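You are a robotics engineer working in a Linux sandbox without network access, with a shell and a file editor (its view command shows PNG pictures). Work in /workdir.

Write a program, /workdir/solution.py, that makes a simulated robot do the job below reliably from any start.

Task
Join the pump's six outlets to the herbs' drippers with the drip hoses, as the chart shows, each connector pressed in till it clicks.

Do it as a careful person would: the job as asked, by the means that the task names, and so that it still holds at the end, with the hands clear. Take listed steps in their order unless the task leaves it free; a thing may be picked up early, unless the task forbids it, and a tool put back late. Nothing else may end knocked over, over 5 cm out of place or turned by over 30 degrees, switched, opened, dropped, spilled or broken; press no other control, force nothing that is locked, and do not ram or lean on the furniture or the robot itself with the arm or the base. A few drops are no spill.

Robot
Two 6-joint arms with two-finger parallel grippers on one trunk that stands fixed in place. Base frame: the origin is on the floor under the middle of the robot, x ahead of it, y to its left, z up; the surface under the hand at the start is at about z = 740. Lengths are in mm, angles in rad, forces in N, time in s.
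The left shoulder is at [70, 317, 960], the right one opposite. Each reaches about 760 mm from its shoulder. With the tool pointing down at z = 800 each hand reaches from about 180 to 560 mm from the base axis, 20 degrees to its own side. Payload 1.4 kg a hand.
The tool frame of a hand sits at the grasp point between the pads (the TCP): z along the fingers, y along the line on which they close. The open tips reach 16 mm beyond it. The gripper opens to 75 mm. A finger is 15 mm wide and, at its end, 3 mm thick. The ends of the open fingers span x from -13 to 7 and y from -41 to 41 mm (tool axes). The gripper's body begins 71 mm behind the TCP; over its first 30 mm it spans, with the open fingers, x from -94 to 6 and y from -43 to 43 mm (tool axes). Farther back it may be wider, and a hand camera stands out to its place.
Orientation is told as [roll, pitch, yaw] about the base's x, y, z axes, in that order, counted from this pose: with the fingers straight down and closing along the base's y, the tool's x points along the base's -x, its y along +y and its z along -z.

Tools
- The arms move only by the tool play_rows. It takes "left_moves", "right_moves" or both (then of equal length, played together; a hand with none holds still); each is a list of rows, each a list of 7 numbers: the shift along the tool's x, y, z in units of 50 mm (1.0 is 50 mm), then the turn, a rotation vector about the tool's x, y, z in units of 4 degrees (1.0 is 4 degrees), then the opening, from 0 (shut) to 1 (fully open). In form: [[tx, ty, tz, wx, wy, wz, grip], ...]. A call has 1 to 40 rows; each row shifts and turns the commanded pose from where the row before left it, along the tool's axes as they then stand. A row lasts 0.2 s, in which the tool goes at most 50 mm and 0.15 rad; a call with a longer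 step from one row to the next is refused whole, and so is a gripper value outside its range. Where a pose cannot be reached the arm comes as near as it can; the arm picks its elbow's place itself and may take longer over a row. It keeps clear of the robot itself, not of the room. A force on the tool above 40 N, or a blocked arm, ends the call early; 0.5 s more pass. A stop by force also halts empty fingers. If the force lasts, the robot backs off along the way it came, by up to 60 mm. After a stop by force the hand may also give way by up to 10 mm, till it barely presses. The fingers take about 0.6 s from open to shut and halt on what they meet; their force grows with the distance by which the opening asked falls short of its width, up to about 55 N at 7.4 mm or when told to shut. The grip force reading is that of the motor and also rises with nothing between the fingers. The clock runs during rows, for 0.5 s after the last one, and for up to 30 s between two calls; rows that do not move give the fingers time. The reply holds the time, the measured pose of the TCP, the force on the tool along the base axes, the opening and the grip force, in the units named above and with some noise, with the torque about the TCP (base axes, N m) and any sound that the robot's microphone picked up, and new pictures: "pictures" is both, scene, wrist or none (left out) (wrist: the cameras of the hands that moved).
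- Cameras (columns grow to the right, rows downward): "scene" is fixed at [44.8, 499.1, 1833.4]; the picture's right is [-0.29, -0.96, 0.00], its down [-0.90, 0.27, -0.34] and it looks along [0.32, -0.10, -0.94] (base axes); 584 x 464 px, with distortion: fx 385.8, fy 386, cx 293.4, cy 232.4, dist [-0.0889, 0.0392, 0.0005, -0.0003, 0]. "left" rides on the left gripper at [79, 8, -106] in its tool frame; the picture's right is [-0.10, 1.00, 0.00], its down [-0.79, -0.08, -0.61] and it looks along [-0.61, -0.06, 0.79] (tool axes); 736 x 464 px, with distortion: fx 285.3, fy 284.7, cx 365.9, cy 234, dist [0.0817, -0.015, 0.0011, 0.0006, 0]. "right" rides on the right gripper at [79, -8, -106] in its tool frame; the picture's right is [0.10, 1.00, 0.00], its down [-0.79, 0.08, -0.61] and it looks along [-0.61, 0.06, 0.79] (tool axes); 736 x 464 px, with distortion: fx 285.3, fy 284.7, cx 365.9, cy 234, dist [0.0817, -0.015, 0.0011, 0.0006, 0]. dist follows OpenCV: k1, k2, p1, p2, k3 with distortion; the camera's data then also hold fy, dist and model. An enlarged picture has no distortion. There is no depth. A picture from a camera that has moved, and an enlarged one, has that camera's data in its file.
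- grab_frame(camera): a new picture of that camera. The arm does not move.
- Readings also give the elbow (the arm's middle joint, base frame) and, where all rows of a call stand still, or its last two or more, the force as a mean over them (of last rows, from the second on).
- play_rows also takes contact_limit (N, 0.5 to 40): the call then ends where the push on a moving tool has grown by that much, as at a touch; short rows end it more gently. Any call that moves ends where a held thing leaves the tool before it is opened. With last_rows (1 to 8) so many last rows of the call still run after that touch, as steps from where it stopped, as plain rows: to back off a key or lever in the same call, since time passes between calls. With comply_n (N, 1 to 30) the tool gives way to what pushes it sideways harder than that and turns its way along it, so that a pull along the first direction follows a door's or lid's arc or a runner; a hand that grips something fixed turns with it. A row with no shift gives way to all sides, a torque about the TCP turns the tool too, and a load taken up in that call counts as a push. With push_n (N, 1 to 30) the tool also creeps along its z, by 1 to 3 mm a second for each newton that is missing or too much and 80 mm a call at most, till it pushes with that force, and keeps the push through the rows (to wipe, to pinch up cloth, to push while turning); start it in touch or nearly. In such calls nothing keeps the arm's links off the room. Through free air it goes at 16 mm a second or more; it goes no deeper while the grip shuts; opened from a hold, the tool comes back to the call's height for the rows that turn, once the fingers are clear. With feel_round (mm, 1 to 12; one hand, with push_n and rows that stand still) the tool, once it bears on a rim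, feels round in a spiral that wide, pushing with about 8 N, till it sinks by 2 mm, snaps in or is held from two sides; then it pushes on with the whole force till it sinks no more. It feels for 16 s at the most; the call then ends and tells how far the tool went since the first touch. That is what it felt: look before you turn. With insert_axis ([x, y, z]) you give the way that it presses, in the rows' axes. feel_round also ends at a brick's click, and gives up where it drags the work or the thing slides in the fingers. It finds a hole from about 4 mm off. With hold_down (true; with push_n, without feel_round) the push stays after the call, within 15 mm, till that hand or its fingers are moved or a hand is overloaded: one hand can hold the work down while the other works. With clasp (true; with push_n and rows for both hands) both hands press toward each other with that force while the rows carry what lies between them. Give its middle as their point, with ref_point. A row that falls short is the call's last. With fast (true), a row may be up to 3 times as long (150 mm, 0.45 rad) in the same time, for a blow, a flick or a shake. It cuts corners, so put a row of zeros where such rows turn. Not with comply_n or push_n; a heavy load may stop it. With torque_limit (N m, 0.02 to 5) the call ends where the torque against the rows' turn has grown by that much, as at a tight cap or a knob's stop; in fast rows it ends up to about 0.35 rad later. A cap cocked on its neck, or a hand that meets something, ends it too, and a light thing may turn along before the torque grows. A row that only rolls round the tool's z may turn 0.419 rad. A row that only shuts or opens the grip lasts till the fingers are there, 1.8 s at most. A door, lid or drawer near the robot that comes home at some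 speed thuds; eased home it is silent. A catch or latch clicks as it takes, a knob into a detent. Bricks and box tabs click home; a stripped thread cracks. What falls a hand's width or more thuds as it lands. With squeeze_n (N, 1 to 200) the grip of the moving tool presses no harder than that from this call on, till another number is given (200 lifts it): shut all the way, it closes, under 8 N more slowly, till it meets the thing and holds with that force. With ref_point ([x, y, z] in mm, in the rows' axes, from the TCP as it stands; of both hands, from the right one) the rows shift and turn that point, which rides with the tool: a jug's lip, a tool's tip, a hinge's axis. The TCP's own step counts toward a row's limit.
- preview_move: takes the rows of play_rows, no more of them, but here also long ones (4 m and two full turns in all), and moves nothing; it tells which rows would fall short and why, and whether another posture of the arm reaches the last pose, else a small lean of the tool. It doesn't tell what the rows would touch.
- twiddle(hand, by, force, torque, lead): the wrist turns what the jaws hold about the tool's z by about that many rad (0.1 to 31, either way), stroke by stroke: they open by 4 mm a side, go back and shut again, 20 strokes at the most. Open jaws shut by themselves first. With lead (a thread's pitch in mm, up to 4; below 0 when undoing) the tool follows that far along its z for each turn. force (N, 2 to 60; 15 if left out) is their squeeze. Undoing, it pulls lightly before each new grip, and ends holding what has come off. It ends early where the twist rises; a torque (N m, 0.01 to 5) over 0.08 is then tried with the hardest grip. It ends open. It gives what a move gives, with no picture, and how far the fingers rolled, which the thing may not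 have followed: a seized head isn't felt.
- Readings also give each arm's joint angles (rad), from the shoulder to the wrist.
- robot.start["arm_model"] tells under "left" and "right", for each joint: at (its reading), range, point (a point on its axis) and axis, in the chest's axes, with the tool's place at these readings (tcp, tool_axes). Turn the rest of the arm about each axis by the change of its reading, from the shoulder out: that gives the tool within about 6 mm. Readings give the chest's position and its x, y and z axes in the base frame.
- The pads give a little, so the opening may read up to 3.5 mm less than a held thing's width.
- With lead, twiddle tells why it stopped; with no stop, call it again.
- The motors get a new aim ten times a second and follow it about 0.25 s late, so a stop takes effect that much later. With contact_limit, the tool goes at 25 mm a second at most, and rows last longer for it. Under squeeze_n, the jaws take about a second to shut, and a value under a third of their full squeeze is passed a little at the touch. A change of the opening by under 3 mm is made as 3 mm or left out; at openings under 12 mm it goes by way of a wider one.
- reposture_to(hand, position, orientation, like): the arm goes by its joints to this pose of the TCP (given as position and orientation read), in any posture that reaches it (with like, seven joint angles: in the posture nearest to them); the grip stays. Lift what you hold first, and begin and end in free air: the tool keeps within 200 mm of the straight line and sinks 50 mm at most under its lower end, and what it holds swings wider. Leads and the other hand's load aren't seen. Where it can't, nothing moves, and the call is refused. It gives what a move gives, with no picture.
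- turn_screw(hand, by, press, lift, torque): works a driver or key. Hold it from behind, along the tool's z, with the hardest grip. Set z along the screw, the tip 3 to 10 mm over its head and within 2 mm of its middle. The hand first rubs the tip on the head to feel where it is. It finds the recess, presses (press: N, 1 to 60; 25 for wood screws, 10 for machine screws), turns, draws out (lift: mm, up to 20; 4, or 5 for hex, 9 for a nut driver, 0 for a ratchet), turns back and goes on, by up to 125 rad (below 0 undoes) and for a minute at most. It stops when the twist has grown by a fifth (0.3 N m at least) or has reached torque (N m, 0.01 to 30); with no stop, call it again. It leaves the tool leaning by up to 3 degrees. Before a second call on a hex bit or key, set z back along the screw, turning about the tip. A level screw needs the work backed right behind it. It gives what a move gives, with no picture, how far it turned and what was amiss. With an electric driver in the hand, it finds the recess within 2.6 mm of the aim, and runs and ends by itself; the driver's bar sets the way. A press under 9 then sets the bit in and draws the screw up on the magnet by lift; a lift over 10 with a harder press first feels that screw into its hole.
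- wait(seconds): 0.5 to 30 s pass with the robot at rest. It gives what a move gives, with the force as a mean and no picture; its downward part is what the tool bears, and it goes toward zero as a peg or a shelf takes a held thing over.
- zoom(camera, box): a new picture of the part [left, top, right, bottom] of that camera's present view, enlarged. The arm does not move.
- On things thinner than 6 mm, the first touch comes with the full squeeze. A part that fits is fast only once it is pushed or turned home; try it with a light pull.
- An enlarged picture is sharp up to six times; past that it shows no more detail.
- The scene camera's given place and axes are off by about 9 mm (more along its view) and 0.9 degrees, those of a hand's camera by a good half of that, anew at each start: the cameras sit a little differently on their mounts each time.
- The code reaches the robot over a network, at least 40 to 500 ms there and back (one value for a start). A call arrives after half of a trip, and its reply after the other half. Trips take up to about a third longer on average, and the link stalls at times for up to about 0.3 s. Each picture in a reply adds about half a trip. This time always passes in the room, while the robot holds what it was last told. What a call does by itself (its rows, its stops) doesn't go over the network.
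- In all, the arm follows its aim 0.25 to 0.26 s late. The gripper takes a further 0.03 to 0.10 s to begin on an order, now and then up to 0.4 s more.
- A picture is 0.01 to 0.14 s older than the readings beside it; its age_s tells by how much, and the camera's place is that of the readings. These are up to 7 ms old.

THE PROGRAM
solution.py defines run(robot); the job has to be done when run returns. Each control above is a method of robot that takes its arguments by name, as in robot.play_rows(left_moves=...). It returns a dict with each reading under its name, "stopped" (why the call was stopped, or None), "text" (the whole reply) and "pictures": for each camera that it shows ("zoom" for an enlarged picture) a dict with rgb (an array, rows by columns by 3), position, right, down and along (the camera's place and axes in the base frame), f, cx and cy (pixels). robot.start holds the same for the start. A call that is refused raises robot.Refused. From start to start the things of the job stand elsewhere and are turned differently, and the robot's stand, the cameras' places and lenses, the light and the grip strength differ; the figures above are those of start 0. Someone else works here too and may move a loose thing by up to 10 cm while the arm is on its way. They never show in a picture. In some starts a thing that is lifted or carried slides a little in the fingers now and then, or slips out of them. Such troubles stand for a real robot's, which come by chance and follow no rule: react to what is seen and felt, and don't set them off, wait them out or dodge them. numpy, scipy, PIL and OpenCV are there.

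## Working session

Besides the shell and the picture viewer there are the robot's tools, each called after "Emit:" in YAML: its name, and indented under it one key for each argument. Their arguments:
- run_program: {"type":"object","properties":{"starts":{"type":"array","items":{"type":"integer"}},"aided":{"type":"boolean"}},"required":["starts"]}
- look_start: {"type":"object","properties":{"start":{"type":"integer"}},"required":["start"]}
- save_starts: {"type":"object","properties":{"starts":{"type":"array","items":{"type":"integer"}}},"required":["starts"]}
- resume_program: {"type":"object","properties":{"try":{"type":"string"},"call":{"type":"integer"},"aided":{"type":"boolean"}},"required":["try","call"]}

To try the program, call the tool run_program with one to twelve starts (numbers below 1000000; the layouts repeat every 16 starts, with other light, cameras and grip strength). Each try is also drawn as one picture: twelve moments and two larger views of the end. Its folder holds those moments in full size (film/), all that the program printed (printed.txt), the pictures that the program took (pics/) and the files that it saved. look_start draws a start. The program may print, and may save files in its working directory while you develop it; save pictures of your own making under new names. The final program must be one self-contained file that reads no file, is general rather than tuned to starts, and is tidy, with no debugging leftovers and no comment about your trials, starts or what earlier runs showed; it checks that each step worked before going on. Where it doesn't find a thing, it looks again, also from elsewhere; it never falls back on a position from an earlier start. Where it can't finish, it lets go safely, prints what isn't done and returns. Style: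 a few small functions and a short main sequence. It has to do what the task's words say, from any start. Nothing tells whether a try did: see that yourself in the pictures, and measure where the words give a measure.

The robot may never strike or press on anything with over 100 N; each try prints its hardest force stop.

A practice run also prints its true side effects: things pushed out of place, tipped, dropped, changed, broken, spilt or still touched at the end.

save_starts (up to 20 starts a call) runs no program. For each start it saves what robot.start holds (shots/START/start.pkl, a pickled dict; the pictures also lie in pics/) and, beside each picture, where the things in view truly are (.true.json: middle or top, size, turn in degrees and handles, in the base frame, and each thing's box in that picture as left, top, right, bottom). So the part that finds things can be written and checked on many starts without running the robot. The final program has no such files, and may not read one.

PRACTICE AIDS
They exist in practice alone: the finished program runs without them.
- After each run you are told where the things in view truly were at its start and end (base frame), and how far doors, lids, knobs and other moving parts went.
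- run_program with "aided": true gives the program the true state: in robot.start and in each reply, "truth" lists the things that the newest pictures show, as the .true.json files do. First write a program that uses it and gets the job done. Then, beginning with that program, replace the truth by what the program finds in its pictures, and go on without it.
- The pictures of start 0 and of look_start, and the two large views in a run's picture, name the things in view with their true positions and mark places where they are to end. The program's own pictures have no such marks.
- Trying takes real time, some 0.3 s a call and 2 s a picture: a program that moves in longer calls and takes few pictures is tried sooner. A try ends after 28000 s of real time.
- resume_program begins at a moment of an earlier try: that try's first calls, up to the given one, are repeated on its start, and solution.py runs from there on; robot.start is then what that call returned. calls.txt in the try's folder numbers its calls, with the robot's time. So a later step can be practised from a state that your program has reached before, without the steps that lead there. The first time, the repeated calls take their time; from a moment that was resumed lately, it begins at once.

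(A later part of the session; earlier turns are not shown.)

View /workdir/tmp/lay.png

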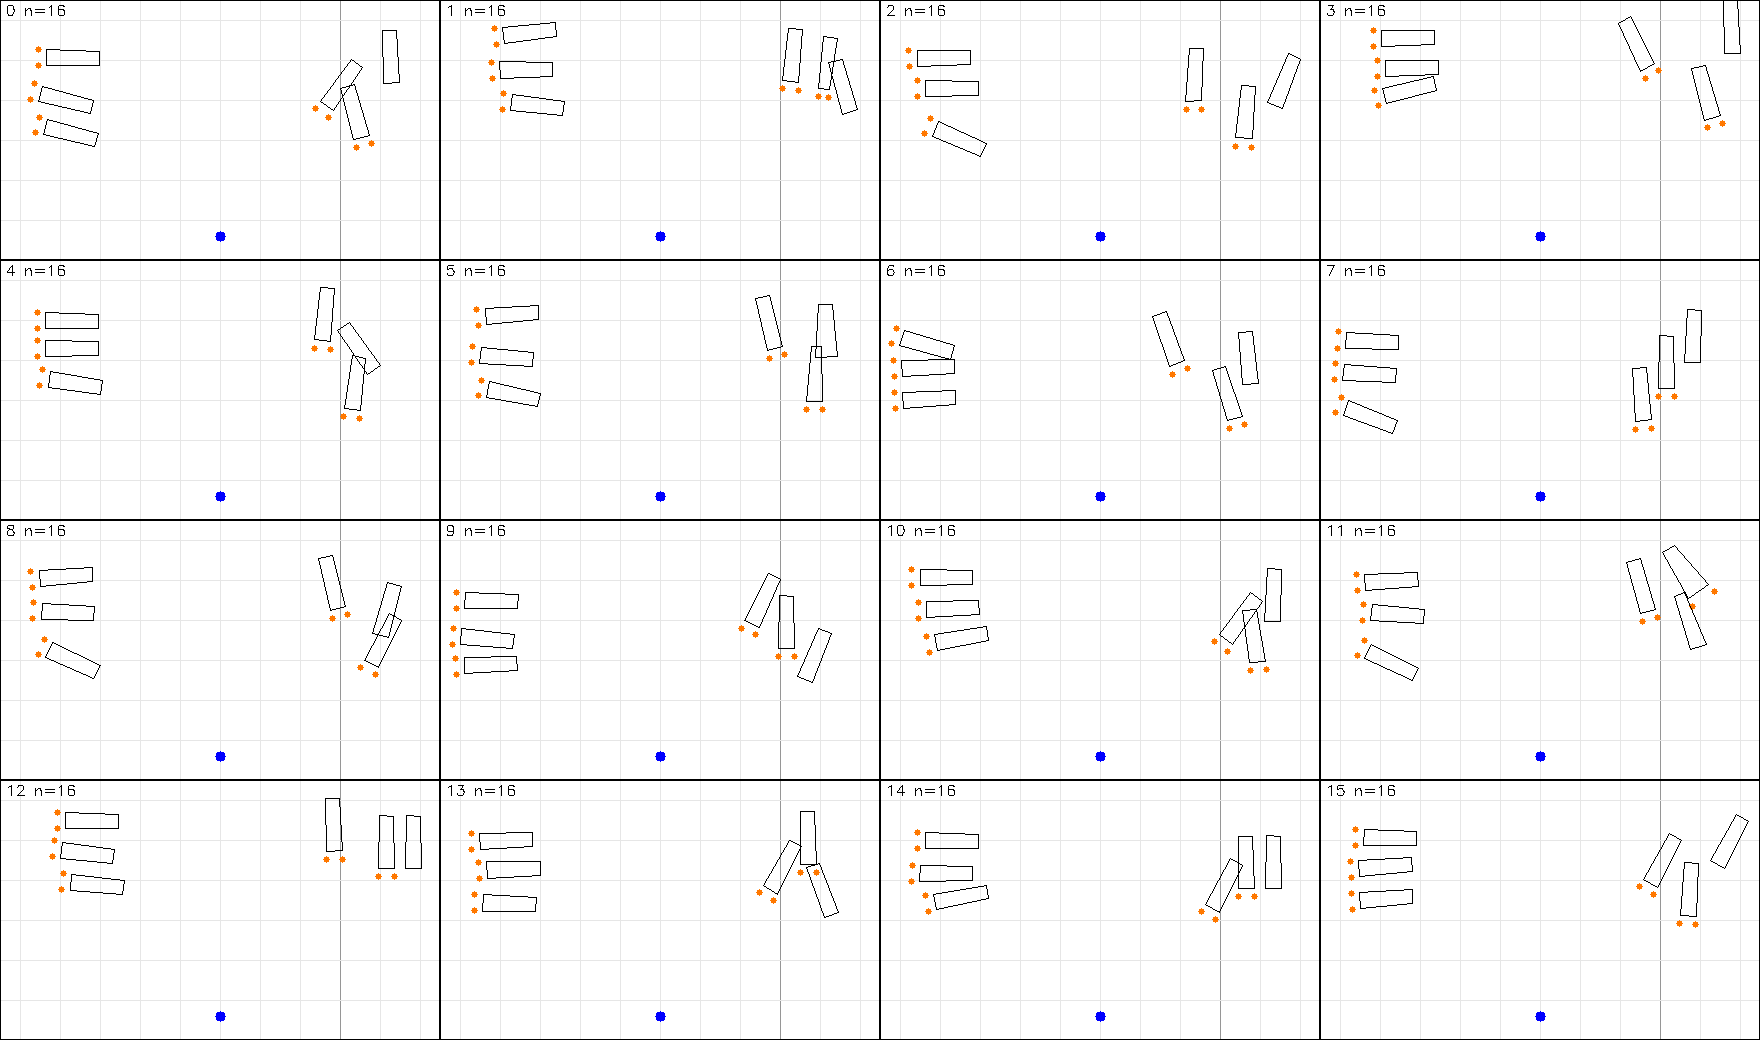

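```bash
cd /workdir && mkdir -p dev
cat > dev/kin.py <<'E'
import numpy as np
from scipy.spatial.transform import Rotation as Rot
DOWN = np.diag([-1.0, 1.0, -1.0])
def rv(v): return Rot.from_rotvec(v).as_matrix()
def rlog(R): return Rot.from_matrix(R).as_rotvec()
def unit(v): v=np.asarray(v,float); return v/np.linalg.norm(v)
def pose_of(r,h):
    return np.array(r[h+'_position'],float), Rot.from_euler('xyz',r[h+'_orientation']).as_matrix()@DOWN
def rows_between(p0,R0,p1,R1,g,step=40,turn=0.12):
    w=rlog(R0.T@R1); n=int(max(1,np.ceil(np.linalg.norm(p1-p0)/step),np.ceil(np.linalg.norm(w)/turn)))
    rows=[]
    for i in range(n):
        R=R0@rv(w*i/n)
        rows.append([*map(float,R.T@(p1-p0)/n/50),*map(float,np.degrees(w/n)/4),float(g)])
    return rows
class Model:
    def __init__(s,m,chest=(0,0,960)):
        s.at=np.array(m['at']); s.lo,s.hi=np.array(m['range']).T
        s.pt=np.array(m['point'])+chest; s.ax=np.array(m['axis']); s.tcp=np.array(m['tcp'])+chest
        s.R=Rot.from_matrix(np.array(m['tool_axes']).T).as_matrix()
        s.J=[i for i in range(7) if s.hi[i]>s.lo[i]]
    def fk(s,q,full=False):
        R=np.eye(3); t=np.zeros(3); P=[];A=[]
        for i in s.J:
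            a=unit(s.ax[i]); P.append(R@s.pt[i]+t); A.append(R@a)
            K=np.array([[0,-a[2],a[1]],[a[2],0,-a[0]],[-a[1],a[0],0]]); d=q[i]-s.at[i]
            Ri=np.eye(3)+np.sin(d)*K+(1-np.cos(d))*K@K
            t=t+R@(s.pt[i]-Ri@s.pt[i]); R=R@Ri
        if full: return R@s.tcp+t,R@s.R,np.array(P),np.array(A)
        return R@s.tcp+t,R@s.R
E
cat > dev/e1.py <<'E'
import os,time
def run(robot):
    print(os.getcwd())
    s=robot.start
    robot.zoom(camera='scene',box=[330,0,584,220])
    robot.zoom(camera='scene',box=[235,200,425,350])
    robot.zoom(camera='scene',box=[150,340,250,420])
    p,R=pose_of(s,'left')
    def go(p1,R1,g=1,pic='none'):
        nonlocal p,R
        p1=np.array(p1,float); t=time.time()
        r=robot.play_rows(left_moves=rows_between(p,R,p1,R1,g),pictures=pic)
        p,R=p1,R1
        pm,Rm=pose_of(r,'left')
        print('cmd',p1,'err',(pm-p1).round(1),np.degrees(rlog(Rm@R1.T)).round(1),r['left_force'],r['stopped'],r['time'],round(time.time()-t,1))
        return r
    r=go([330,330,960],DOWN,1,'both'); print(r['text']); print(r.keys())
    go([330,330,960],DOWN); go([330,330,960],DOWN)
    for i in range(1,6): go([330+i,330,960],DOWN)
    for i in range(1,6): go([335,330+i,960],DOWN)
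    for i in range(1,6): go([335,335,960+i],DOWN)
    for i in range(1,9): go([335-i,335-i,965-i],DOWN)
    go([340,300,880],DOWN,1,'both')
    robot.zoom(camera='left',box=[246,60,486,260])
    go([340,300,880],DOWN,0.19,'wrist')
    go([340,300,880],DOWN,0.0,'wrist')
    go([340,300,960],DOWN,0.0)
    go([330,740,900],rv([0,0,0.6])@DOWN,0.19,'both')
    robot.zoom(camera='scene',box=[100,0,400,280])
E
cat dev/kin.py dev/e1.py > solution.py
```

```text
(no output)
```

Emit:
run_program:
  starts: [3]
  aided: true

```text
start 3: the program ran to its end; ended at 34 s after 36 calls; force stops 0; side effects: none; picture: runs/002_start3/film.png
truly, at the start (base frame, mm): drip hose middle [426.0, -112.0, 742.0]; hose connector middle [342.0, -157.0, 747.0], turned 104.0 degrees; hose connector middle [331.0, -118.0, 747.0], turned -72.0 degrees; drip hose middle [427.0, 619.0, 744.0]; hose connector middle [386.0, 705.0, 747.0], turned 11.0 degrees; hose connector middle [424.0, 715.0, 747.0], turned 15.0 degrees; drip hose middle [482.0, 613.0, 742.0]; hose connector middle [460.0, 706.0, 747.0], turned -2.0 degrees; hose connector middle [500.0, 706.0, 747.0], turned -177.0 degrees; drip hose middle [556.0, 624.0, 742.0]; hose connector middle [534.0, 716.0, 747.0], turned -1.0 degrees; hose connector middle [574.0, 717.0, 747.0], turned -176.0 degrees; drip hose middle [547.0, 64.0, 745.0]; hose connector middle [475.0, 3.0, 747.0], turned -60.0 degrees; hose connector middle [454.0, 37.0, 747.0], turned 123.0 degrees; drip hose middle [590.0, -178.0, 742.0]
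truly, at the end (base frame, mm): drip hose middle [426.0, -112.0, 742.0]; hose connector middle [342.0, -157.0, 747.0], turned 104.0 degrees; hose connector middle [331.0, -118.0, 747.0], turned -72.0 degrees; drip hose middle [427.0, 619.0, 744.0]; hose connector middle [386.0, 705.0, 747.0], turned 11.0 degrees; hose connector middle [424.0, 715.0, 747.0], turned 15.0 degrees; drip hose middle [482.0, 613.0, 742.0]; hose connector middle [460.0, 706.0, 747.0], turned -2.0 degrees; hose connector middle [500.0, 706.0, 747.0], turned -177.0 degrees; drip hose middle [556.0, 624.0, 742.0]; hose connector middle [534.0, 716.0, 747.0], turned -1.0 degrees; hose connector middle [574.0, 717.0, 747.0], turned -176.0 degrees; drip hose middle [547.0, 64.0, 745.0]; hose connector middle [475.0, 3.0, 747.0], turned -60.0 degrees; hose connector middle [454.0, 37.0, 747.0], turned 123.0 degrees; drip hose middle [590.0, -178.0, 742.0]
. 960.] err [-1.6  0.7 -1.7] [-0.3  0.1 -0.2] [-1.5, -0.1, -1.0] None 5.6 0.9
cmd [332. 330. 960.] err [-0.9  1.  -1.6] [-0.3  0.1 -0.2] [-1.4, 0.0, -0.3] None 6.5 0.8
cmd [333. 330. 960.] err [-0.6  0.2 -0.8] [-0.3  0.1 -0.2] [-1.9, -0.4, -0.9] None 7.3 0.7
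cmd [334. 330. 960.] err [-0.1 -0.3  0.2] [-0.3  0.1 -0.2] [-2.5, -1.1, -1.3] None 8.2 0.8
cmd [335. 330. 960.] err [-0.5 -1.  -0.5] [-0.3  0.2 -0.2] [-2.4, 0.1, -0.5] None 9.1 1.1
cmd [335. 331. 960.] err [ 0.3 -0.8 -0.3] [-0.3  0.2 -0.1] [-2.1, 0.6, -0.7] None 9.9 0.6
cmd [335. 332. 960.] err [ 0.2 -1.3 -0.3] [-0.3  0.2  0. ] [-0.9, -0.4, -1.0] None 10.8 0.7
cmd [335. 333. 960.] err [ 0.8 -0.6 -0.6] [-0.3  0.1  0. ] [0.1, -0.7, -0.2] None 11.7 0.7
cmd [335. 334. 960.] err [ 0.1 -1.   0.1] [-0.3 -0.1  0.1] [3.3, 0.6, 1.1] None 12.6 0.7
cmd [335. 335. 960.] err [-0.2 -0.2 -0.2] [-0.3 -0.1  0.2] [1.2, -0.3, 0.7] None 13.4 0.7
cmd [335. 335. 961.] err [ 0.4 -0.1  0.1] [-0.3 -0.2  0.1] [-1.0, 0.1, -0.9] None 14.3 1.0
cmd [335. 335. 962.] err [1.1 0.3 0.6] [-0.2 -0.3  0.2] [-1.5, -0.3, -0.9] None 15.2 0.7
cmd [335. 335. 963.] err [0.7 0.  0.7] [-0.3 -0.3  0.1] [-1.1, -0.6, -1.3] None 16.1 0.7
cmd [335. 335. 964.] err [ 0.6  0.1 -0.1] [-0.3 -0.2  0.1] [0.3, 1.0, -1.0] None 17.0 0.7
cmd [335. 335. 965.] err [-0.6 -0.4  0.2] [-0.3 -0.2  0.1] [-0.5, -0.7, 0.2] None 17.9 0.7
cmd [334. 334. 964.] err [-0.2 -0.2  0.8] [-0.3 -0.2 -0. ] [2.7, 0.4, 0.4] None 18.8 0.7
cmd [333. 333. 963.] err [0.  0.  0.8] [-0.3 -0.1 -0.1] [1.2, 0.6, 1.1] None 19.6 1.1
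cmd [332. 332. 962.] err [-0.2  0.1  0.7] [-0.3 -0.1 -0.1] [2.7, 0.6, 0.6] None 20.5 0.7
cmd [331. 331. 961.] err [ 0.  -0.3  0.4] [-0.3 -0.1 -0.1] [-0.8, 0.2, -0.2] None 21.4 0.7
cmd [330. 330. 960.] err [0.2 0.2 0.3] [-0.3  0.  -0.1] [0.9, 0.0, 0.1] None 22.2 0.6
cmd [329. 329. 959.] err [0.  0.2 0.1] [-0.3  0.  -0.1] [1.7, 1.1, 1.7] None 23.1 0.7
cmd [328. 328. 958.] err [ 0.5 -0.5  0. ] [-0.3  0.  -0.1] [0.9, 1.1, 0.1] None 23.9 0.6
cmd [327. 327. 957.] err [ 0.2 -0.4 -0.2] [-0.3  0.  -0.1] [1.3, 0.3, 0.2] None 24.8 0.9
cmd [340. 300. 880.] err [ 1.  -1.3  1.7] [-0.4 -0.3 -0.1] [0.3, 0.5, 1.4] None 26.1 2.0
cmd [340. 300. 880.] err [ 0.7 -0.8  1.5] [-0.1 -0.1  0.1] [-0.1, 0.9, 0.1] None 27.9 1.6
cmd [340. 300. 880.] err [ 0.7 -0.8  1.2] [-0.2 -0.1  0.1] [-0.7, -0.3, -0.7] None 29.2 1.7
cmd [340. 300. 960.] err [ 2.6  0.4 -1.4] [-0.2 -0.   0.2] [0.5, 0.6, -1.7] None 30.4 0.9
cmd [330. 740. 900.] err [  1.2 -75.4   8.9] [ 0.5 -0.2 -5.7] [1.3, 2.2, 0.6] None 33.3 3.3
```

```bash
cd /workdir && ls runs runs/002_start3 runs/002_start3/pics && head -40 runs/002_start3/printed.txt; head -8 runs/002_start3/calls.txt
cat > dev/mont.py <<'E'
import sys,cv2,numpy as np
out,cols,w=sys.argv[1],int(sys.argv[2]),int(sys.argv[3]); fs=sys.argv[4:]
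ims=[]
for f in fs:
    im=cv2.imread(f); h=int(w*464/736); s=min(w/im.shape[1],h/im.shape[0])
    im=cv2.resize(im,None,fx=s,fy=s,interpolation=cv2.INTER_AREA if s<1 else cv2.INTER_CUBIC)[:h,:w]
    c=np.zeros((h,w,3),np.uint8); c[:im.shape[0],:im.shape[1]]=im
    cv2.putText(c,f.split('/')[-1][:-4],(4,14),0,.45,(0,255,255),1); ims.append(c)
while len(ims)%cols: ims.append(ims[0]*0)
cv2.imwrite(out,np.vstack([np.hstack(ims[k:k+cols]) for k in range(0,len(ims),cols)]))
E
python3 dev/mont.py tmp/a.jpg 3 640 runs/002_start3/pics/*.png
```

```text
runs:
002_start3

runs/002_start3:
calls.txt
film
film.png
pics
printed.txt
solution.py

runs/002_start3/pics:
000_left.json
000_left.png
000_right.json
000_right.png
000_scene.json
000_scene.png
001_zoom.json
001_zoom.png
002_zoom.json
002_zoom.png
003_zoom.json
003_zoom.png
004_left.json
004_left.png
004_scene.json
004_scene.png
034_left.json
034_left.png
034_scene.json
034_scene.png
035_zoom.json
035_zoom.png
036_left.json
036_left.png
037_left.json
037_left.png
039_left.json
039_left.png
039_scene.json
039_scene.png
040_zoom.json
040_zoom.png
/workdir/runs/002_start3
cmd [330. 330. 960.] err [-3.2  0.9 -2.5] [-0.3  0.3 -0.3] [-3.6, 0.9, -0.7] None 2.8 2.7
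time: 2.8
left_position: [326.8, 330.9, 957.5]
left_orientation: [-0.005, 0.005, -0.005]
left_force: [-3.6, 0.9, -0.7]
left_wrist_torque: [-0.06, -0.03, -0.01]
left_grip_width: 74.9
left_finger_force: 0.1
left_joint angles: [-0.099, 0.162, 0.0, 1.74, 1.244, 1.566, -0.105]
left_elbow: [122.1, 306.2, 1221.1]
right_position: [309.0, -365.8, 972.9]
right_orientation: [-0.007, 0.007, -0.002]
right_force: [-0.8, 0.4, 0.1]
right_wrist_torque: [0.01, -0.02, -0.01]
right_grip_width: 74.9
right_finger_force: 0.0
right_joint angles: [-0.216, 0.112, 0.0, 1.737, 1.299, 1.58, -0.216]
right_elbow: [108.0, -311.0, 1221.8]
left joints allow a turn about the tool's z of: [1.92, -2.269]
chest position: [0.2, -0.0, 960.0]
chest axes: [[1.0, 0.0, 0.0], [0.0, 1.0, 0.0], [0.0, 0.0, 1.0]]
dict_keys(['stopped', 'text', 'time', 'left_position', 'left_orientation', 'left_force', 'left_wrist_torque', 'left_grip_width', 'left_finger_force', 'left_joint angles', 'left_elbow', 'right_position', 'right_orientation', 'right_force', 'right_wrist_torque', 'right_grip_width', 'right_finger_force', 'right_joint angles', 'right_elbow', "left joints allow a turn about the tool's z of", 'chest position', 'chest axes', 'truth', 'pictures'])
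cmd [330. 330. 960.] err [-3.   0.6 -2.5] [-0.3  0.2 -0.3] [-0.9, -0.6, 0.6] None 3.8 0.9
cmd [330. 330. 960.] err [-3.   0.6 -2.5] [-0.3  0.2 -0.3] [-1.4, -0.4, 0.1] None 4.7 0.7
cmd [331. 330. 960.] err [-1.6  0.7 -1.7] [-0.3  0.1 -0.2] [-1.5, -0.1, -1.0] None 5.6 0.9
cmd [332. 330. 960.] err [-0.9  1.  -1.6] [-0.3  0.1 -0.2] [-1.4, 0.0, -0.3] None 6.5 0.8
cmd [333. 330. 960.] err [-0.6  0.2 -0.8] [-0.3  0.1 -0.2] [-1.9, -0.4, -0.9] None 7.3 0.7
cmd [334. 330. 960.] err [-0.1 -0.3  0.2] [-0.3  0.1 -0.2] [-2.5, -1.1, -1.3] None 8.2 0.8
cmd [335. 330. 960.] err [-0.5 -1.  -0.5] [-0.3  0.2 -0.2] [-2.4, 0.1, -0.5] None 9.1 1.1
cmd [335. 331. 960.] err [ 0.3 -0.8 -0.3] [-0.3  0.2 -0.1] [-2.1, 0.6, -0.7] None 9.9 0.6
cmd [335. 332. 960.] err [ 0.2 -1.3 -0.3] [-0.3  0.2  0. ] [-0.9, -0.4, -1.0] None 10.8 0.7
cmd [335. 333. 960.] err [ 0.8 -0.6 -0.6] [-0.3  0.1  0. ] [0.1, -0.7, -0.2] None 11.7 0.7
cmd [335. 334. 960.] err [ 0.1 -1.   0.1] [-0.3 -0.1  0.1] [3.3, 0.6, 1.1] None 12.6 0.7
cmd [335. 335. 960.] err [-0.2 -0.2 -0.2] [-0.3 -0.1  0.2] [1.2, -0.3, 0.7] None 13.4 0.7
cmd [335. 335. 961.] err [ 0.4 -0.1  0.1] [-0.3 -0.2  0.1] [-1.0, 0.1, -0.9] None 14.3 1.0
cmd [335. 335. 962.] err [1.1 0.3 0.6] [-0.2 -0.3  0.2] [-1.5, -0.3, -0.9] None 15.2 0.7
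cmd [335. 335. 963.] err [0.7 0.  0.7] [-0.3 -0.3  0.1] [-1.1, -0.6, -1.3] None 16.1 0.7
cmd [335. 335. 964.] err [ 0.6  0.1 -0.1] [-0.3 -0.2  0.1] [0.3, 1.0, -1.0] None 17.0 0.7
cmd [335. 335. 965.] err [-0.6 -0.4  0.2] [-0.3 -0.2  0.1] [-0.5, -0.7, 0.2] None 17.9 0.7
1 0.1 s zoom
2 0.4 s zoom
3 0.6 s zoom
4 2.8 s play_rows
5 3.8 s play_rows
6 4.7 s play_rows
7 5.6 s play_rows
8 6.5 s play_rows
```

View /workdir/tmp/a.jpg

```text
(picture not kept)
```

```bash
cd /workdir && cat runs/002_start3/pics/035_zoom.json; echo; cat runs/002_start3/pics/034_left.json; echo; cat > dev/util.py <<'E'
import json,cv2,numpy as np,pickle,sys
sys.path.insert(0,'/workdir/dev')
from kin import *
def load(p):
    d=json.load(open(p+'.json')); d={k:(np.array(v) if isinstance(v,list) else v) for k,v in d.items()}
    d['rgb']=cv2.imread(p+'.png')[:,:,::-1].copy(); return d
def KD(c): return np.array([[c['f'],0,c['cx']],[0,c.get('fy',c['f']),c['cy']],[0,0,1.]]),np.array(c.get('dist',np.zeros(5)),float)
def CR(c): return np.array([c['right'],c['down'],c['along']]).T
def proj(c,P):
    P=np.asarray(P,float); X=(P.reshape(-1,3)-c['position'])@CR(c); K,D=KD(c)
    return cv2.projectPoints(X,np.zeros(3),np.zeros(3),K,D)[0].reshape(P.shape[:-1]+(2,))
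def ray(c,uv):
    K,D=KD(c); x=cv2.undistortPoints(np.array(uv,float).reshape(-1,1,2),K,D).reshape(-1,2)
    d=np.c_[x,np.ones(len(x))]@CR(c).T; return d/np.linalg.norm(d,axis=1)[:,None]
def ortho(c,o,u,v,ur,vr,s):
    a,b=np.meshgrid(np.arange(ur[0],ur[1],1/s),np.arange(vr[0],vr[1],1/s))
    m=proj(c,np.array(o)+a[...,None]*np.array(u)+b[...,None]*np.array(v)).astype(np.float32)
    return cv2.remap(c['rgb'],m[...,0],m[...,1],cv2.INTER_CUBIC)
def grid(im,ur,vr,s,st=20):
    im=im.copy()
    for a in range(-1000,1000,st):
        if ur[0]<=a<ur[1]: x=int((a-ur[0])*s); im[::4,x]=(255,0,0); cv2.putText(im,str(a),(x+1,10),0,.35,(255,255,0))
        if vr[0]<=a<vr[1]: y=int((a-vr[0])*s); im[y,::4]=(255,0,0); cv2.putText(im,str(a),(0,y-1),0,.35,(255,255,0))
    return im
def save(p,im): cv2.imwrite(p,np.ascontiguousarray(im[:,:,::-1]))
def start(i): return pickle.load(open(f'/workdir/shots/{i}/start.pkl','rb'))
E
python3 -c "
import sys; sys.path.insert(0,'dev')
from util import *
c=load('runs/002_start3/pics/001_zoom'); print(c['rgb'].shape, load('runs/002_start3/pics/035_zoom')['rgb'].shape)
c['rgb']=(255*(c['rgb']/255.)**.45).astype(np.uint8)
p,R=pose_of(start(3),'left')
ur,vr=(-160,120),(-290,40)
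a=grid(ortho(c,p+R[:,1]*37,R[:,0],R[:,2],ur,vr,2.5),ur,vr,2.5)
c=load('runs/002_start3/pics/003_zoom')
ur,vr=(-50,40),(-45,37.5)
b=grid(ortho(c,[405,710,747],[-1,0,0],[0,1,0],ur,vr,10),ur,vr,10,10)
save('tmp/a.jpg',np.hstack([a,b]))
"
```

```text
{"position": [260.3, 306.5, 987.6], "right": [0.1006, 0.9949, -0.0046], "down": [0.784, -0.0764, 0.616], "along": [0.6126, -0.0656, -0.7877], "f": 670.5, "cx": 367.9, "cy": 399.6, "age_s": 0.04}
{"position": [260.3, 306.5, 987.6], "right": [0.1003, 0.9949, -0.0045], "down": [0.784, -0.0763, 0.6161], "along": [0.6127, -0.0653, -0.7876], "f": 285.3, "cx": 365.9, "cy": 234.0, "fy": 284.7, "dist": [0.0817, -0.015, 0.0011, 0.0006, 0], "model": "radial", "age_s": 0.052}
(462, 584, 3) (461, 736, 3)
```

View /workdir/tmp/a.jpg

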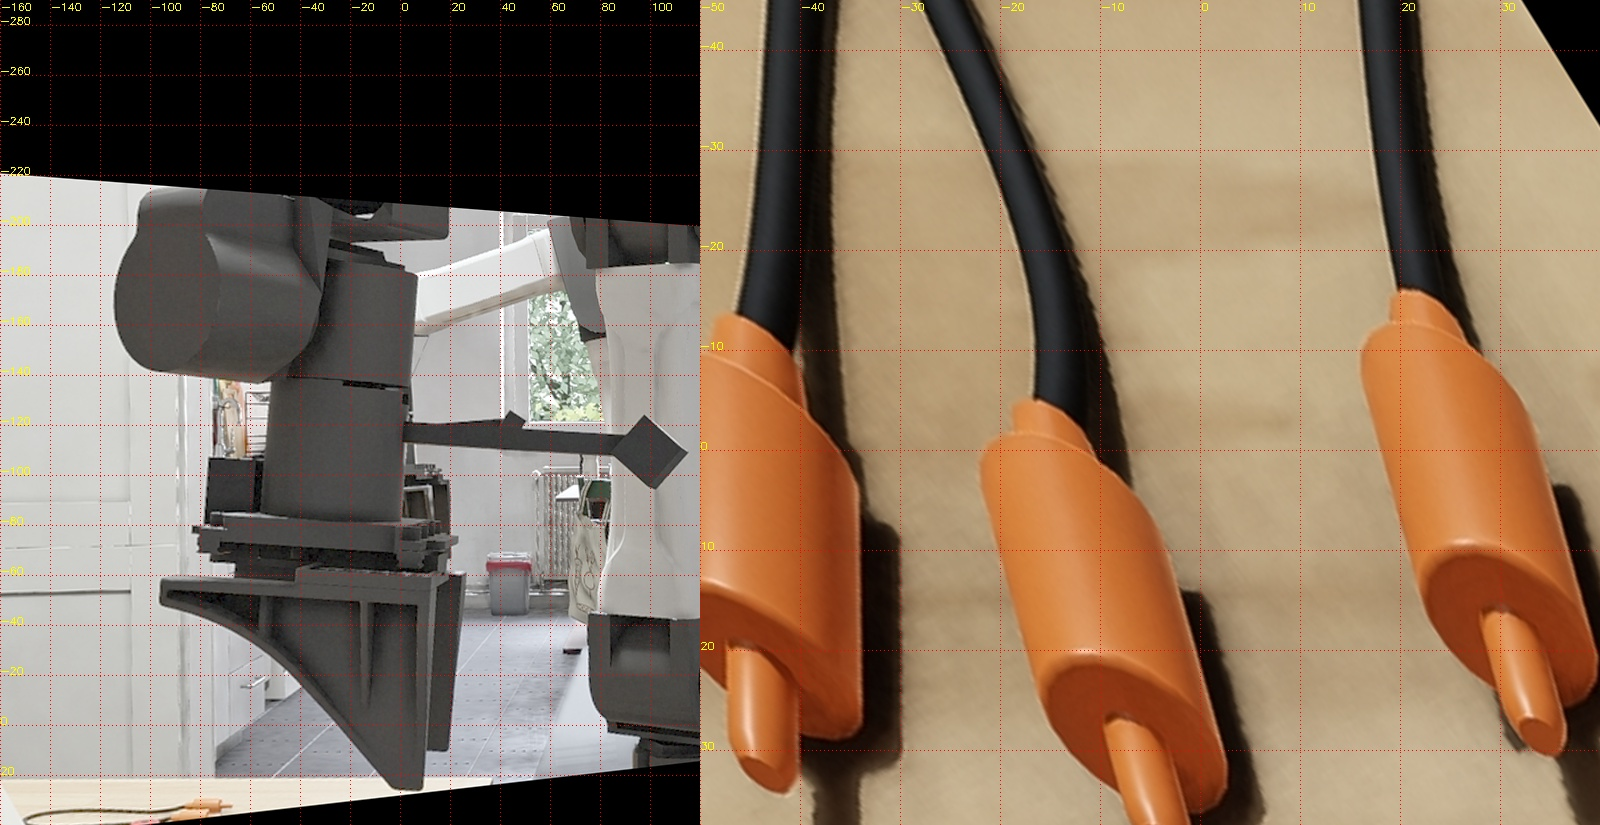

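```bash
cd /workdir
cat > dev/e2.py <<'E'
def run(robot):
    s=robot.start
    p,R=pose_of(s,'left')
    def go(p1,R1,g=1,pic='none'):
        nonlocal p,R
        p1=np.array(p1,float)
        r=robot.play_rows(left_moves=rows_between(p,R,p1,R1,g),pictures=pic)
        p,R=p1,R1
        pm,Rm=pose_of(r,'left')
        print('cmd',p1,'err',(pm-p1).round(1),np.degrees(rlog(Rm@R1.T)).round(1),r['left_joint angles'])
        return r
    def ori(yaw,pitch,roll=0): return Rot.from_euler('xyz',np.radians([roll,pitch,yaw])).as_matrix()@DOWN
    for P,O in [((400,330,960),ori(0,10)),((400,400,900),ori(0,10)),((400,250,900),ori(0,10)),((330,330,880),ori(0,-25)),((380,470,880),ori(0,0,-30)),((380,150,880),ori(0,0,30))]:
        go(P,O,0,'wrist')
        robot.zoom(camera='left',box=[150,0,550,250])
    go((380,330,960),DOWN,0)
    go((400,620,900),ori(40,0),0,'wrist')
    go((420,680,820),ori(60,-20),1,'wrist')
    robot.zoom(camera='left',box=[200,50,520,250])
E
cat dev/kin.py dev/e2.py > solution.py
```

```text
(no output)
```

Emit:
run_program:
  starts: [3]
  aided: true

```text
start 3: the program ran to its end; ended at 20 s after 16 calls; force stops 0; side effects: none; picture: runs/003_start3/film.png
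truly, at the start (base frame, mm): drip hose middle [426.0, -112.0, 742.0]; hose connector middle [342.0, -157.0, 747.0], turned 104.0 degrees; hose connector middle [331.0, -118.0, 747.0], turned -72.0 degrees; drip hose middle [427.0, 619.0, 744.0]; hose connector middle [386.0, 705.0, 747.0], turned 11.0 degrees; hose connector middle [424.0, 715.0, 747.0], turned 15.0 degrees; drip hose middle [482.0, 613.0, 742.0]; hose connector middle [460.0, 706.0, 747.0], turned -2.0 degrees; hose connector middle [500.0, 706.0, 747.0], turned -177.0 degrees; drip hose middle [556.0, 624.0, 742.0]; hose connector middle [534.0, 716.0, 747.0], turned -1.0 degrees; hose connector middle [574.0, 717.0, 747.0], turned -176.0 degrees; drip hose middle [547.0, 64.0, 745.0]; hose connector middle [475.0, 3.0, 747.0], turned -60.0 degrees; hose connector middle [454.0, 37.0, 747.0], turned 123.0 degrees; drip hose middle [590.0, -178.0, 742.0]
truly, at the end (base frame, mm): drip hose middle [426.0, -112.0, 742.0]; hose connector middle [342.0, -157.0, 747.0], turned 104.0 degrees; hose connector middle [331.0, -118.0, 747.0], turned -72.0 degrees; drip hose middle [427.0, 619.0, 744.0]; hose connector middle [386.0, 705.0, 747.0], turned 11.0 degrees; hose connector middle [424.0, 715.0, 747.0], turned 15.0 degrees; drip hose middle [482.0, 613.0, 742.0]; hose connector middle [460.0, 706.0, 747.0], turned -2.0 degrees; hose connector middle [500.0, 706.0, 747.0], turned -177.0 degrees; drip hose middle [556.0, 624.0, 742.0]; hose connector middle [534.0, 716.0, 747.0], turned -1.0 degrees; hose connector middle [574.0, 717.0, 747.0], turned -176.0 degrees; drip hose middle [547.0, 64.0, 745.0]; hose connector middle [475.0, 3.0, 747.0], turned -60.0 degrees; hose connector middle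 [454.0, 37.0, 747.0], turned 123.0 degrees; drip hose middle [590.0, -178.0, 742.0]
cmd [400. 330. 960.] err [-4.9  2.2 -3. ] [ 0.1 -0.2  0.1] [-0.077, 0.599, 0.0, 1.18, 1.534, 1.587, -0.075]
cmd [400. 400. 900.] err [-1.1  1.3 -0.3] [-0.1 -0.3  0.4] [-0.244, 0.677, 0.0, 1.279, 1.349, 1.609, -0.234]
cmd [400. 250. 900.] err [-0.1  1.9  1.4] [ 0.  -0.2  0. ] [0.117, 0.641, 0.0, 1.333, 1.337, 1.552, 0.113]
cmd [330. 330. 880.] err [ 1.  -0.3 -1.1] [ 0.2 -0.   0.2] [-0.12, -0.145, 0.0, 2.389, 0.463, 1.524, -0.108]
cmd [380. 470. 880.] err [ 0.3 -0.7  1.1] [0.1 0.  0.2] [-0.606, 0.843, 0.0, 1.127, 1.487, 1.148, -0.672]
cmd [380. 150. 880.] err [-2.   0.1 -2.1] [-0.4 -0.1 -0.3] [0.571, 0.777, 0.0, 1.253, 1.407, 2.002, 0.632]
cmd [380. 330. 960.] err [1.1 1.3 0.8] [ 0.3 -0.2  0. ] [-0.084, 0.361, 0.0, 1.473, 1.304, 1.576, -0.084]
cmd [400. 620. 900.] err [ -4.8 -20.    6.5] [ 0.1  0.1 -3. ] [-0.721, 1.033, 0.0, 0.572, 1.536, 1.573, -0.077]
cmd [420. 680. 820.] err [  0.2 -22.2   3.6] [ 0.  -0.1 -3. ] [-0.777, 0.88, 0.0, 1.187, 0.731, 1.644, 0.206]
```

```bash
cd /workdir && ls runs/003_start3/pics/*.png | tr '\n' ' '; cd runs/003_start3/pics; python3 /workdir/dev/mont.py /workdir/tmp/a.jpg 2 736 $(ls *_left.png | sed -n 2,7p) $(ls *_left.png | tail -1) $(ls *zoom.png | tail -1)
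```

```text
runs/003_start3/pics/000_left.png runs/003_start3/pics/000_right.png runs/003_start3/pics/000_scene.png runs/003_start3/pics/001_left.png runs/003_start3/pics/002_zoom.png runs/003_start3/pics/003_left.png runs/003_start3/pics/004_zoom.png runs/003_start3/pics/005_left.png runs/003_start3/pics/007_zoom.png runs/003_start3/pics/008_left.png runs/003_start3/pics/009_zoom.png runs/003_start3/pics/010_left.png runs/003_start3/pics/011_zoom.png runs/003_start3/pics/012_left.png runs/003_start3/pics/014_zoom.png runs/003_start3/pics/016_left.png runs/003_start3/pics/017_left.png runs/003_start3/pics/019_zoom.png 
```

View /workdir/tmp/a.jpg

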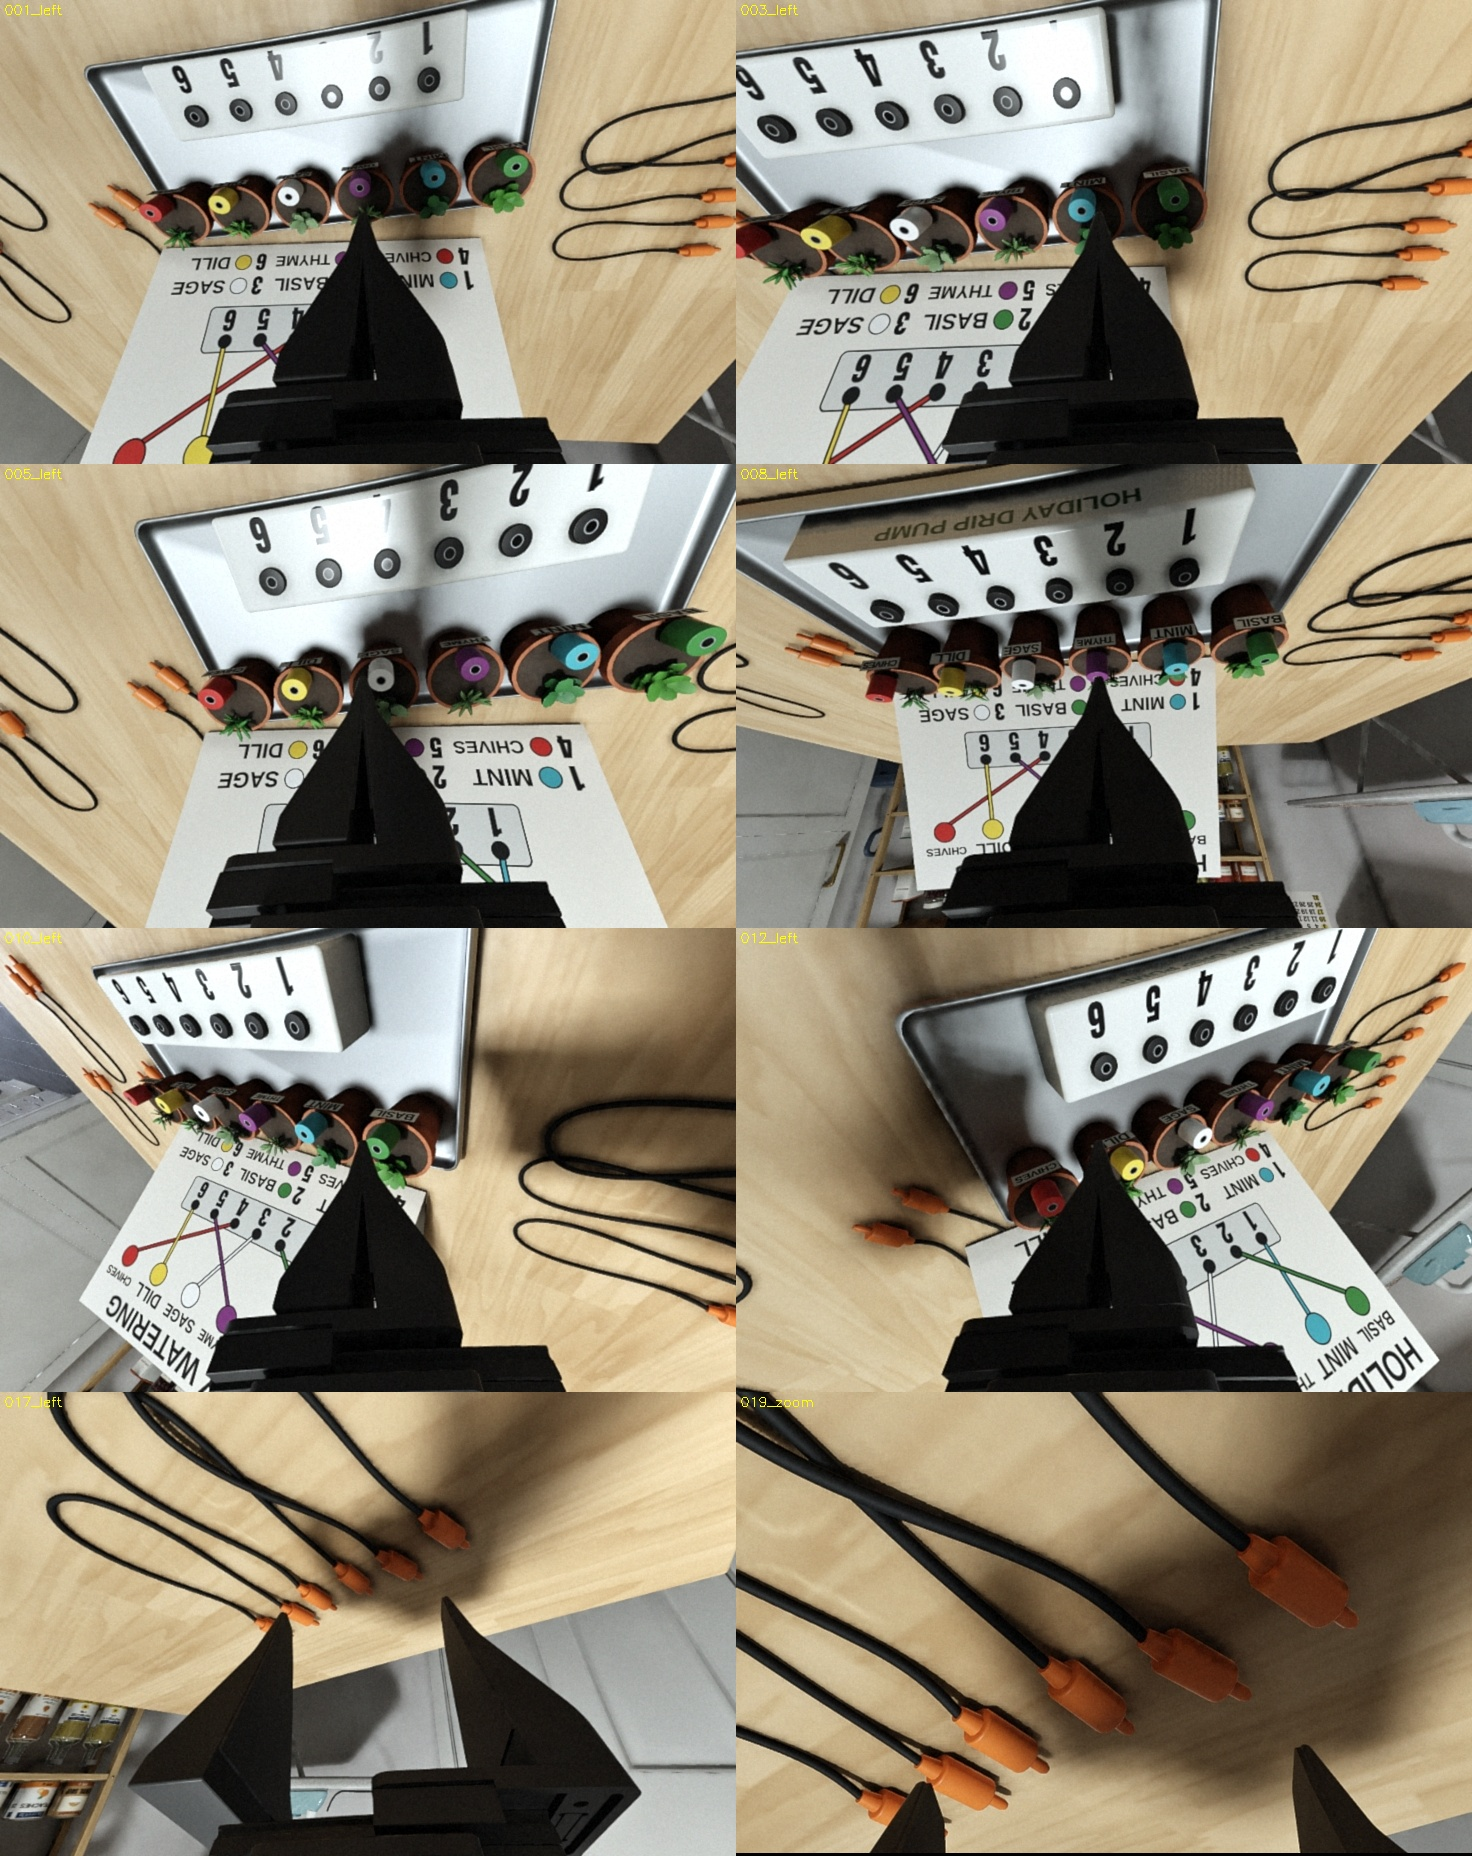

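```bash
cd /workdir && cat > dev/ba0.py <<'E'
from util import *
from scipy.optimize import least_squares
np.set_printoptions(precision=1,suppress=True,linewidth=150)
N=None
obs={'001':[(428,80),(380,89),(332,97),(285,104),(240,111),(196,117),(516,166),(434,177),(360,188),(289,196),(220,203),(151,211),(482,238),(160,252),N,N],
'003':[(330,93),(271,101),(211,109),(153,116),(95,123),(37,130),(440,200),(346,211),(255,221),(167,230),(80,239),N,(429,267),N,N,N],
'005':[(591,62),(517,76),(449,89),(387,100),(328,110),(272,118),(709,178),(583,193),(475,205),(380,216),(294,226),(212,235),(581,260),(204,268),N,N],
'008':[(449,112),(384,121),(322,129),(263,137),(205,144),(149,150),N,N,N,N,N,N,N,N,(484,413),(183,427)],
'010':[(295,97),(253,98),(219,99),(187,98),(161,98),(137,97),(378,220),(307,205),(250,191),(202,182),(163,174),(132,168),(425,264),(183,201),N,(80,371)],
'012':[(591,62),(552,76),(512,91),(468,106),(421,122),(369,141),(639,136),(587,158),(530,182),(468,210),(397,242),(315,279),(556,214),(230,318),(702,432),N]}
C={k:load(f'/workdir/runs/003_start3/pics/{k}_left') for k in obs}
def res(x):
    P=x[:48].reshape(16,3); r=[]
    for j,(k,o) in enumerate(obs.items()):
        d=x[48+6*j:54+6*j]; c=dict(C[k]); R=rv(d[3:]); c['position']=c['position']+d[:3]
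        for a in('right','down','along'): c[a]=R@c[a]
        uv=proj(c,P)
        for i,p in enumerate(o):
            if p: r+=list((uv[i]-p)/0.7)
        r+=list(d[:3]/5)+list(d[3:]/0.04)
    return r
x=np.r_[np.tile([420,300,780.],16),np.zeros(36)]
s=least_squares(res,x,loss='soft_l1',x_scale='jac'); P=s.x[:48].reshape(16,3); print(P,s.cost)
print(np.linalg.norm(np.diff(P,axis=0),axis=1), P[6:12].mean(0)-P[:6].mean(0))
d=s.x[48:].reshape(-1,6); print(np.c_[d[:,:3],np.degrees(d[:,3:])])
E
python3 dev/ba0.py
```

```text
[[346.3 382.3 807.6]
 [348.5 342.9 806.6]
 [350.8 302.8 806.4]
 [352.8 263.1 806. ]
 [355.2 223.2 805.4]
 [357.5 183.4 804.5]
 [416.4 451.6 830.8]
 [420.2 386.  828.9]
 [423.3 319.7 827.9]
 [426.4 253.7 827.5]
 [430.2 188.  825.8]
 [434.2 122.  823.5]
 [532.5 461.5 750.4]
 [515.9  43.9 747.3]
 [700.6 452.2 990. ]
 [675.2  44.2 991.8]] 111.51903762773976
[ 39.5  40.1  39.8  39.9  39.9 275.8  65.7  66.4  66.   65.8  66.2 360.9 417.9 509.6 408.7] [73.3  3.9 21.3]
[[ 5.7 -2.2 -0.9 -0.1 -0.4  0.2]
 [-0.7  1.4 -2.3 -0.  -1.   0.5]
 [-3.  -1.6 -3.8 -1.1 -1.2  0.1]
 [ 5.9  3.4  9.9 -0.8 -0.3 -0.6]
 [-2.9  0.7  1.4  1.9 -1.6  0.7]
 [-1.9 -1.3  0.1 -2.7  1.5  0.6]]
```

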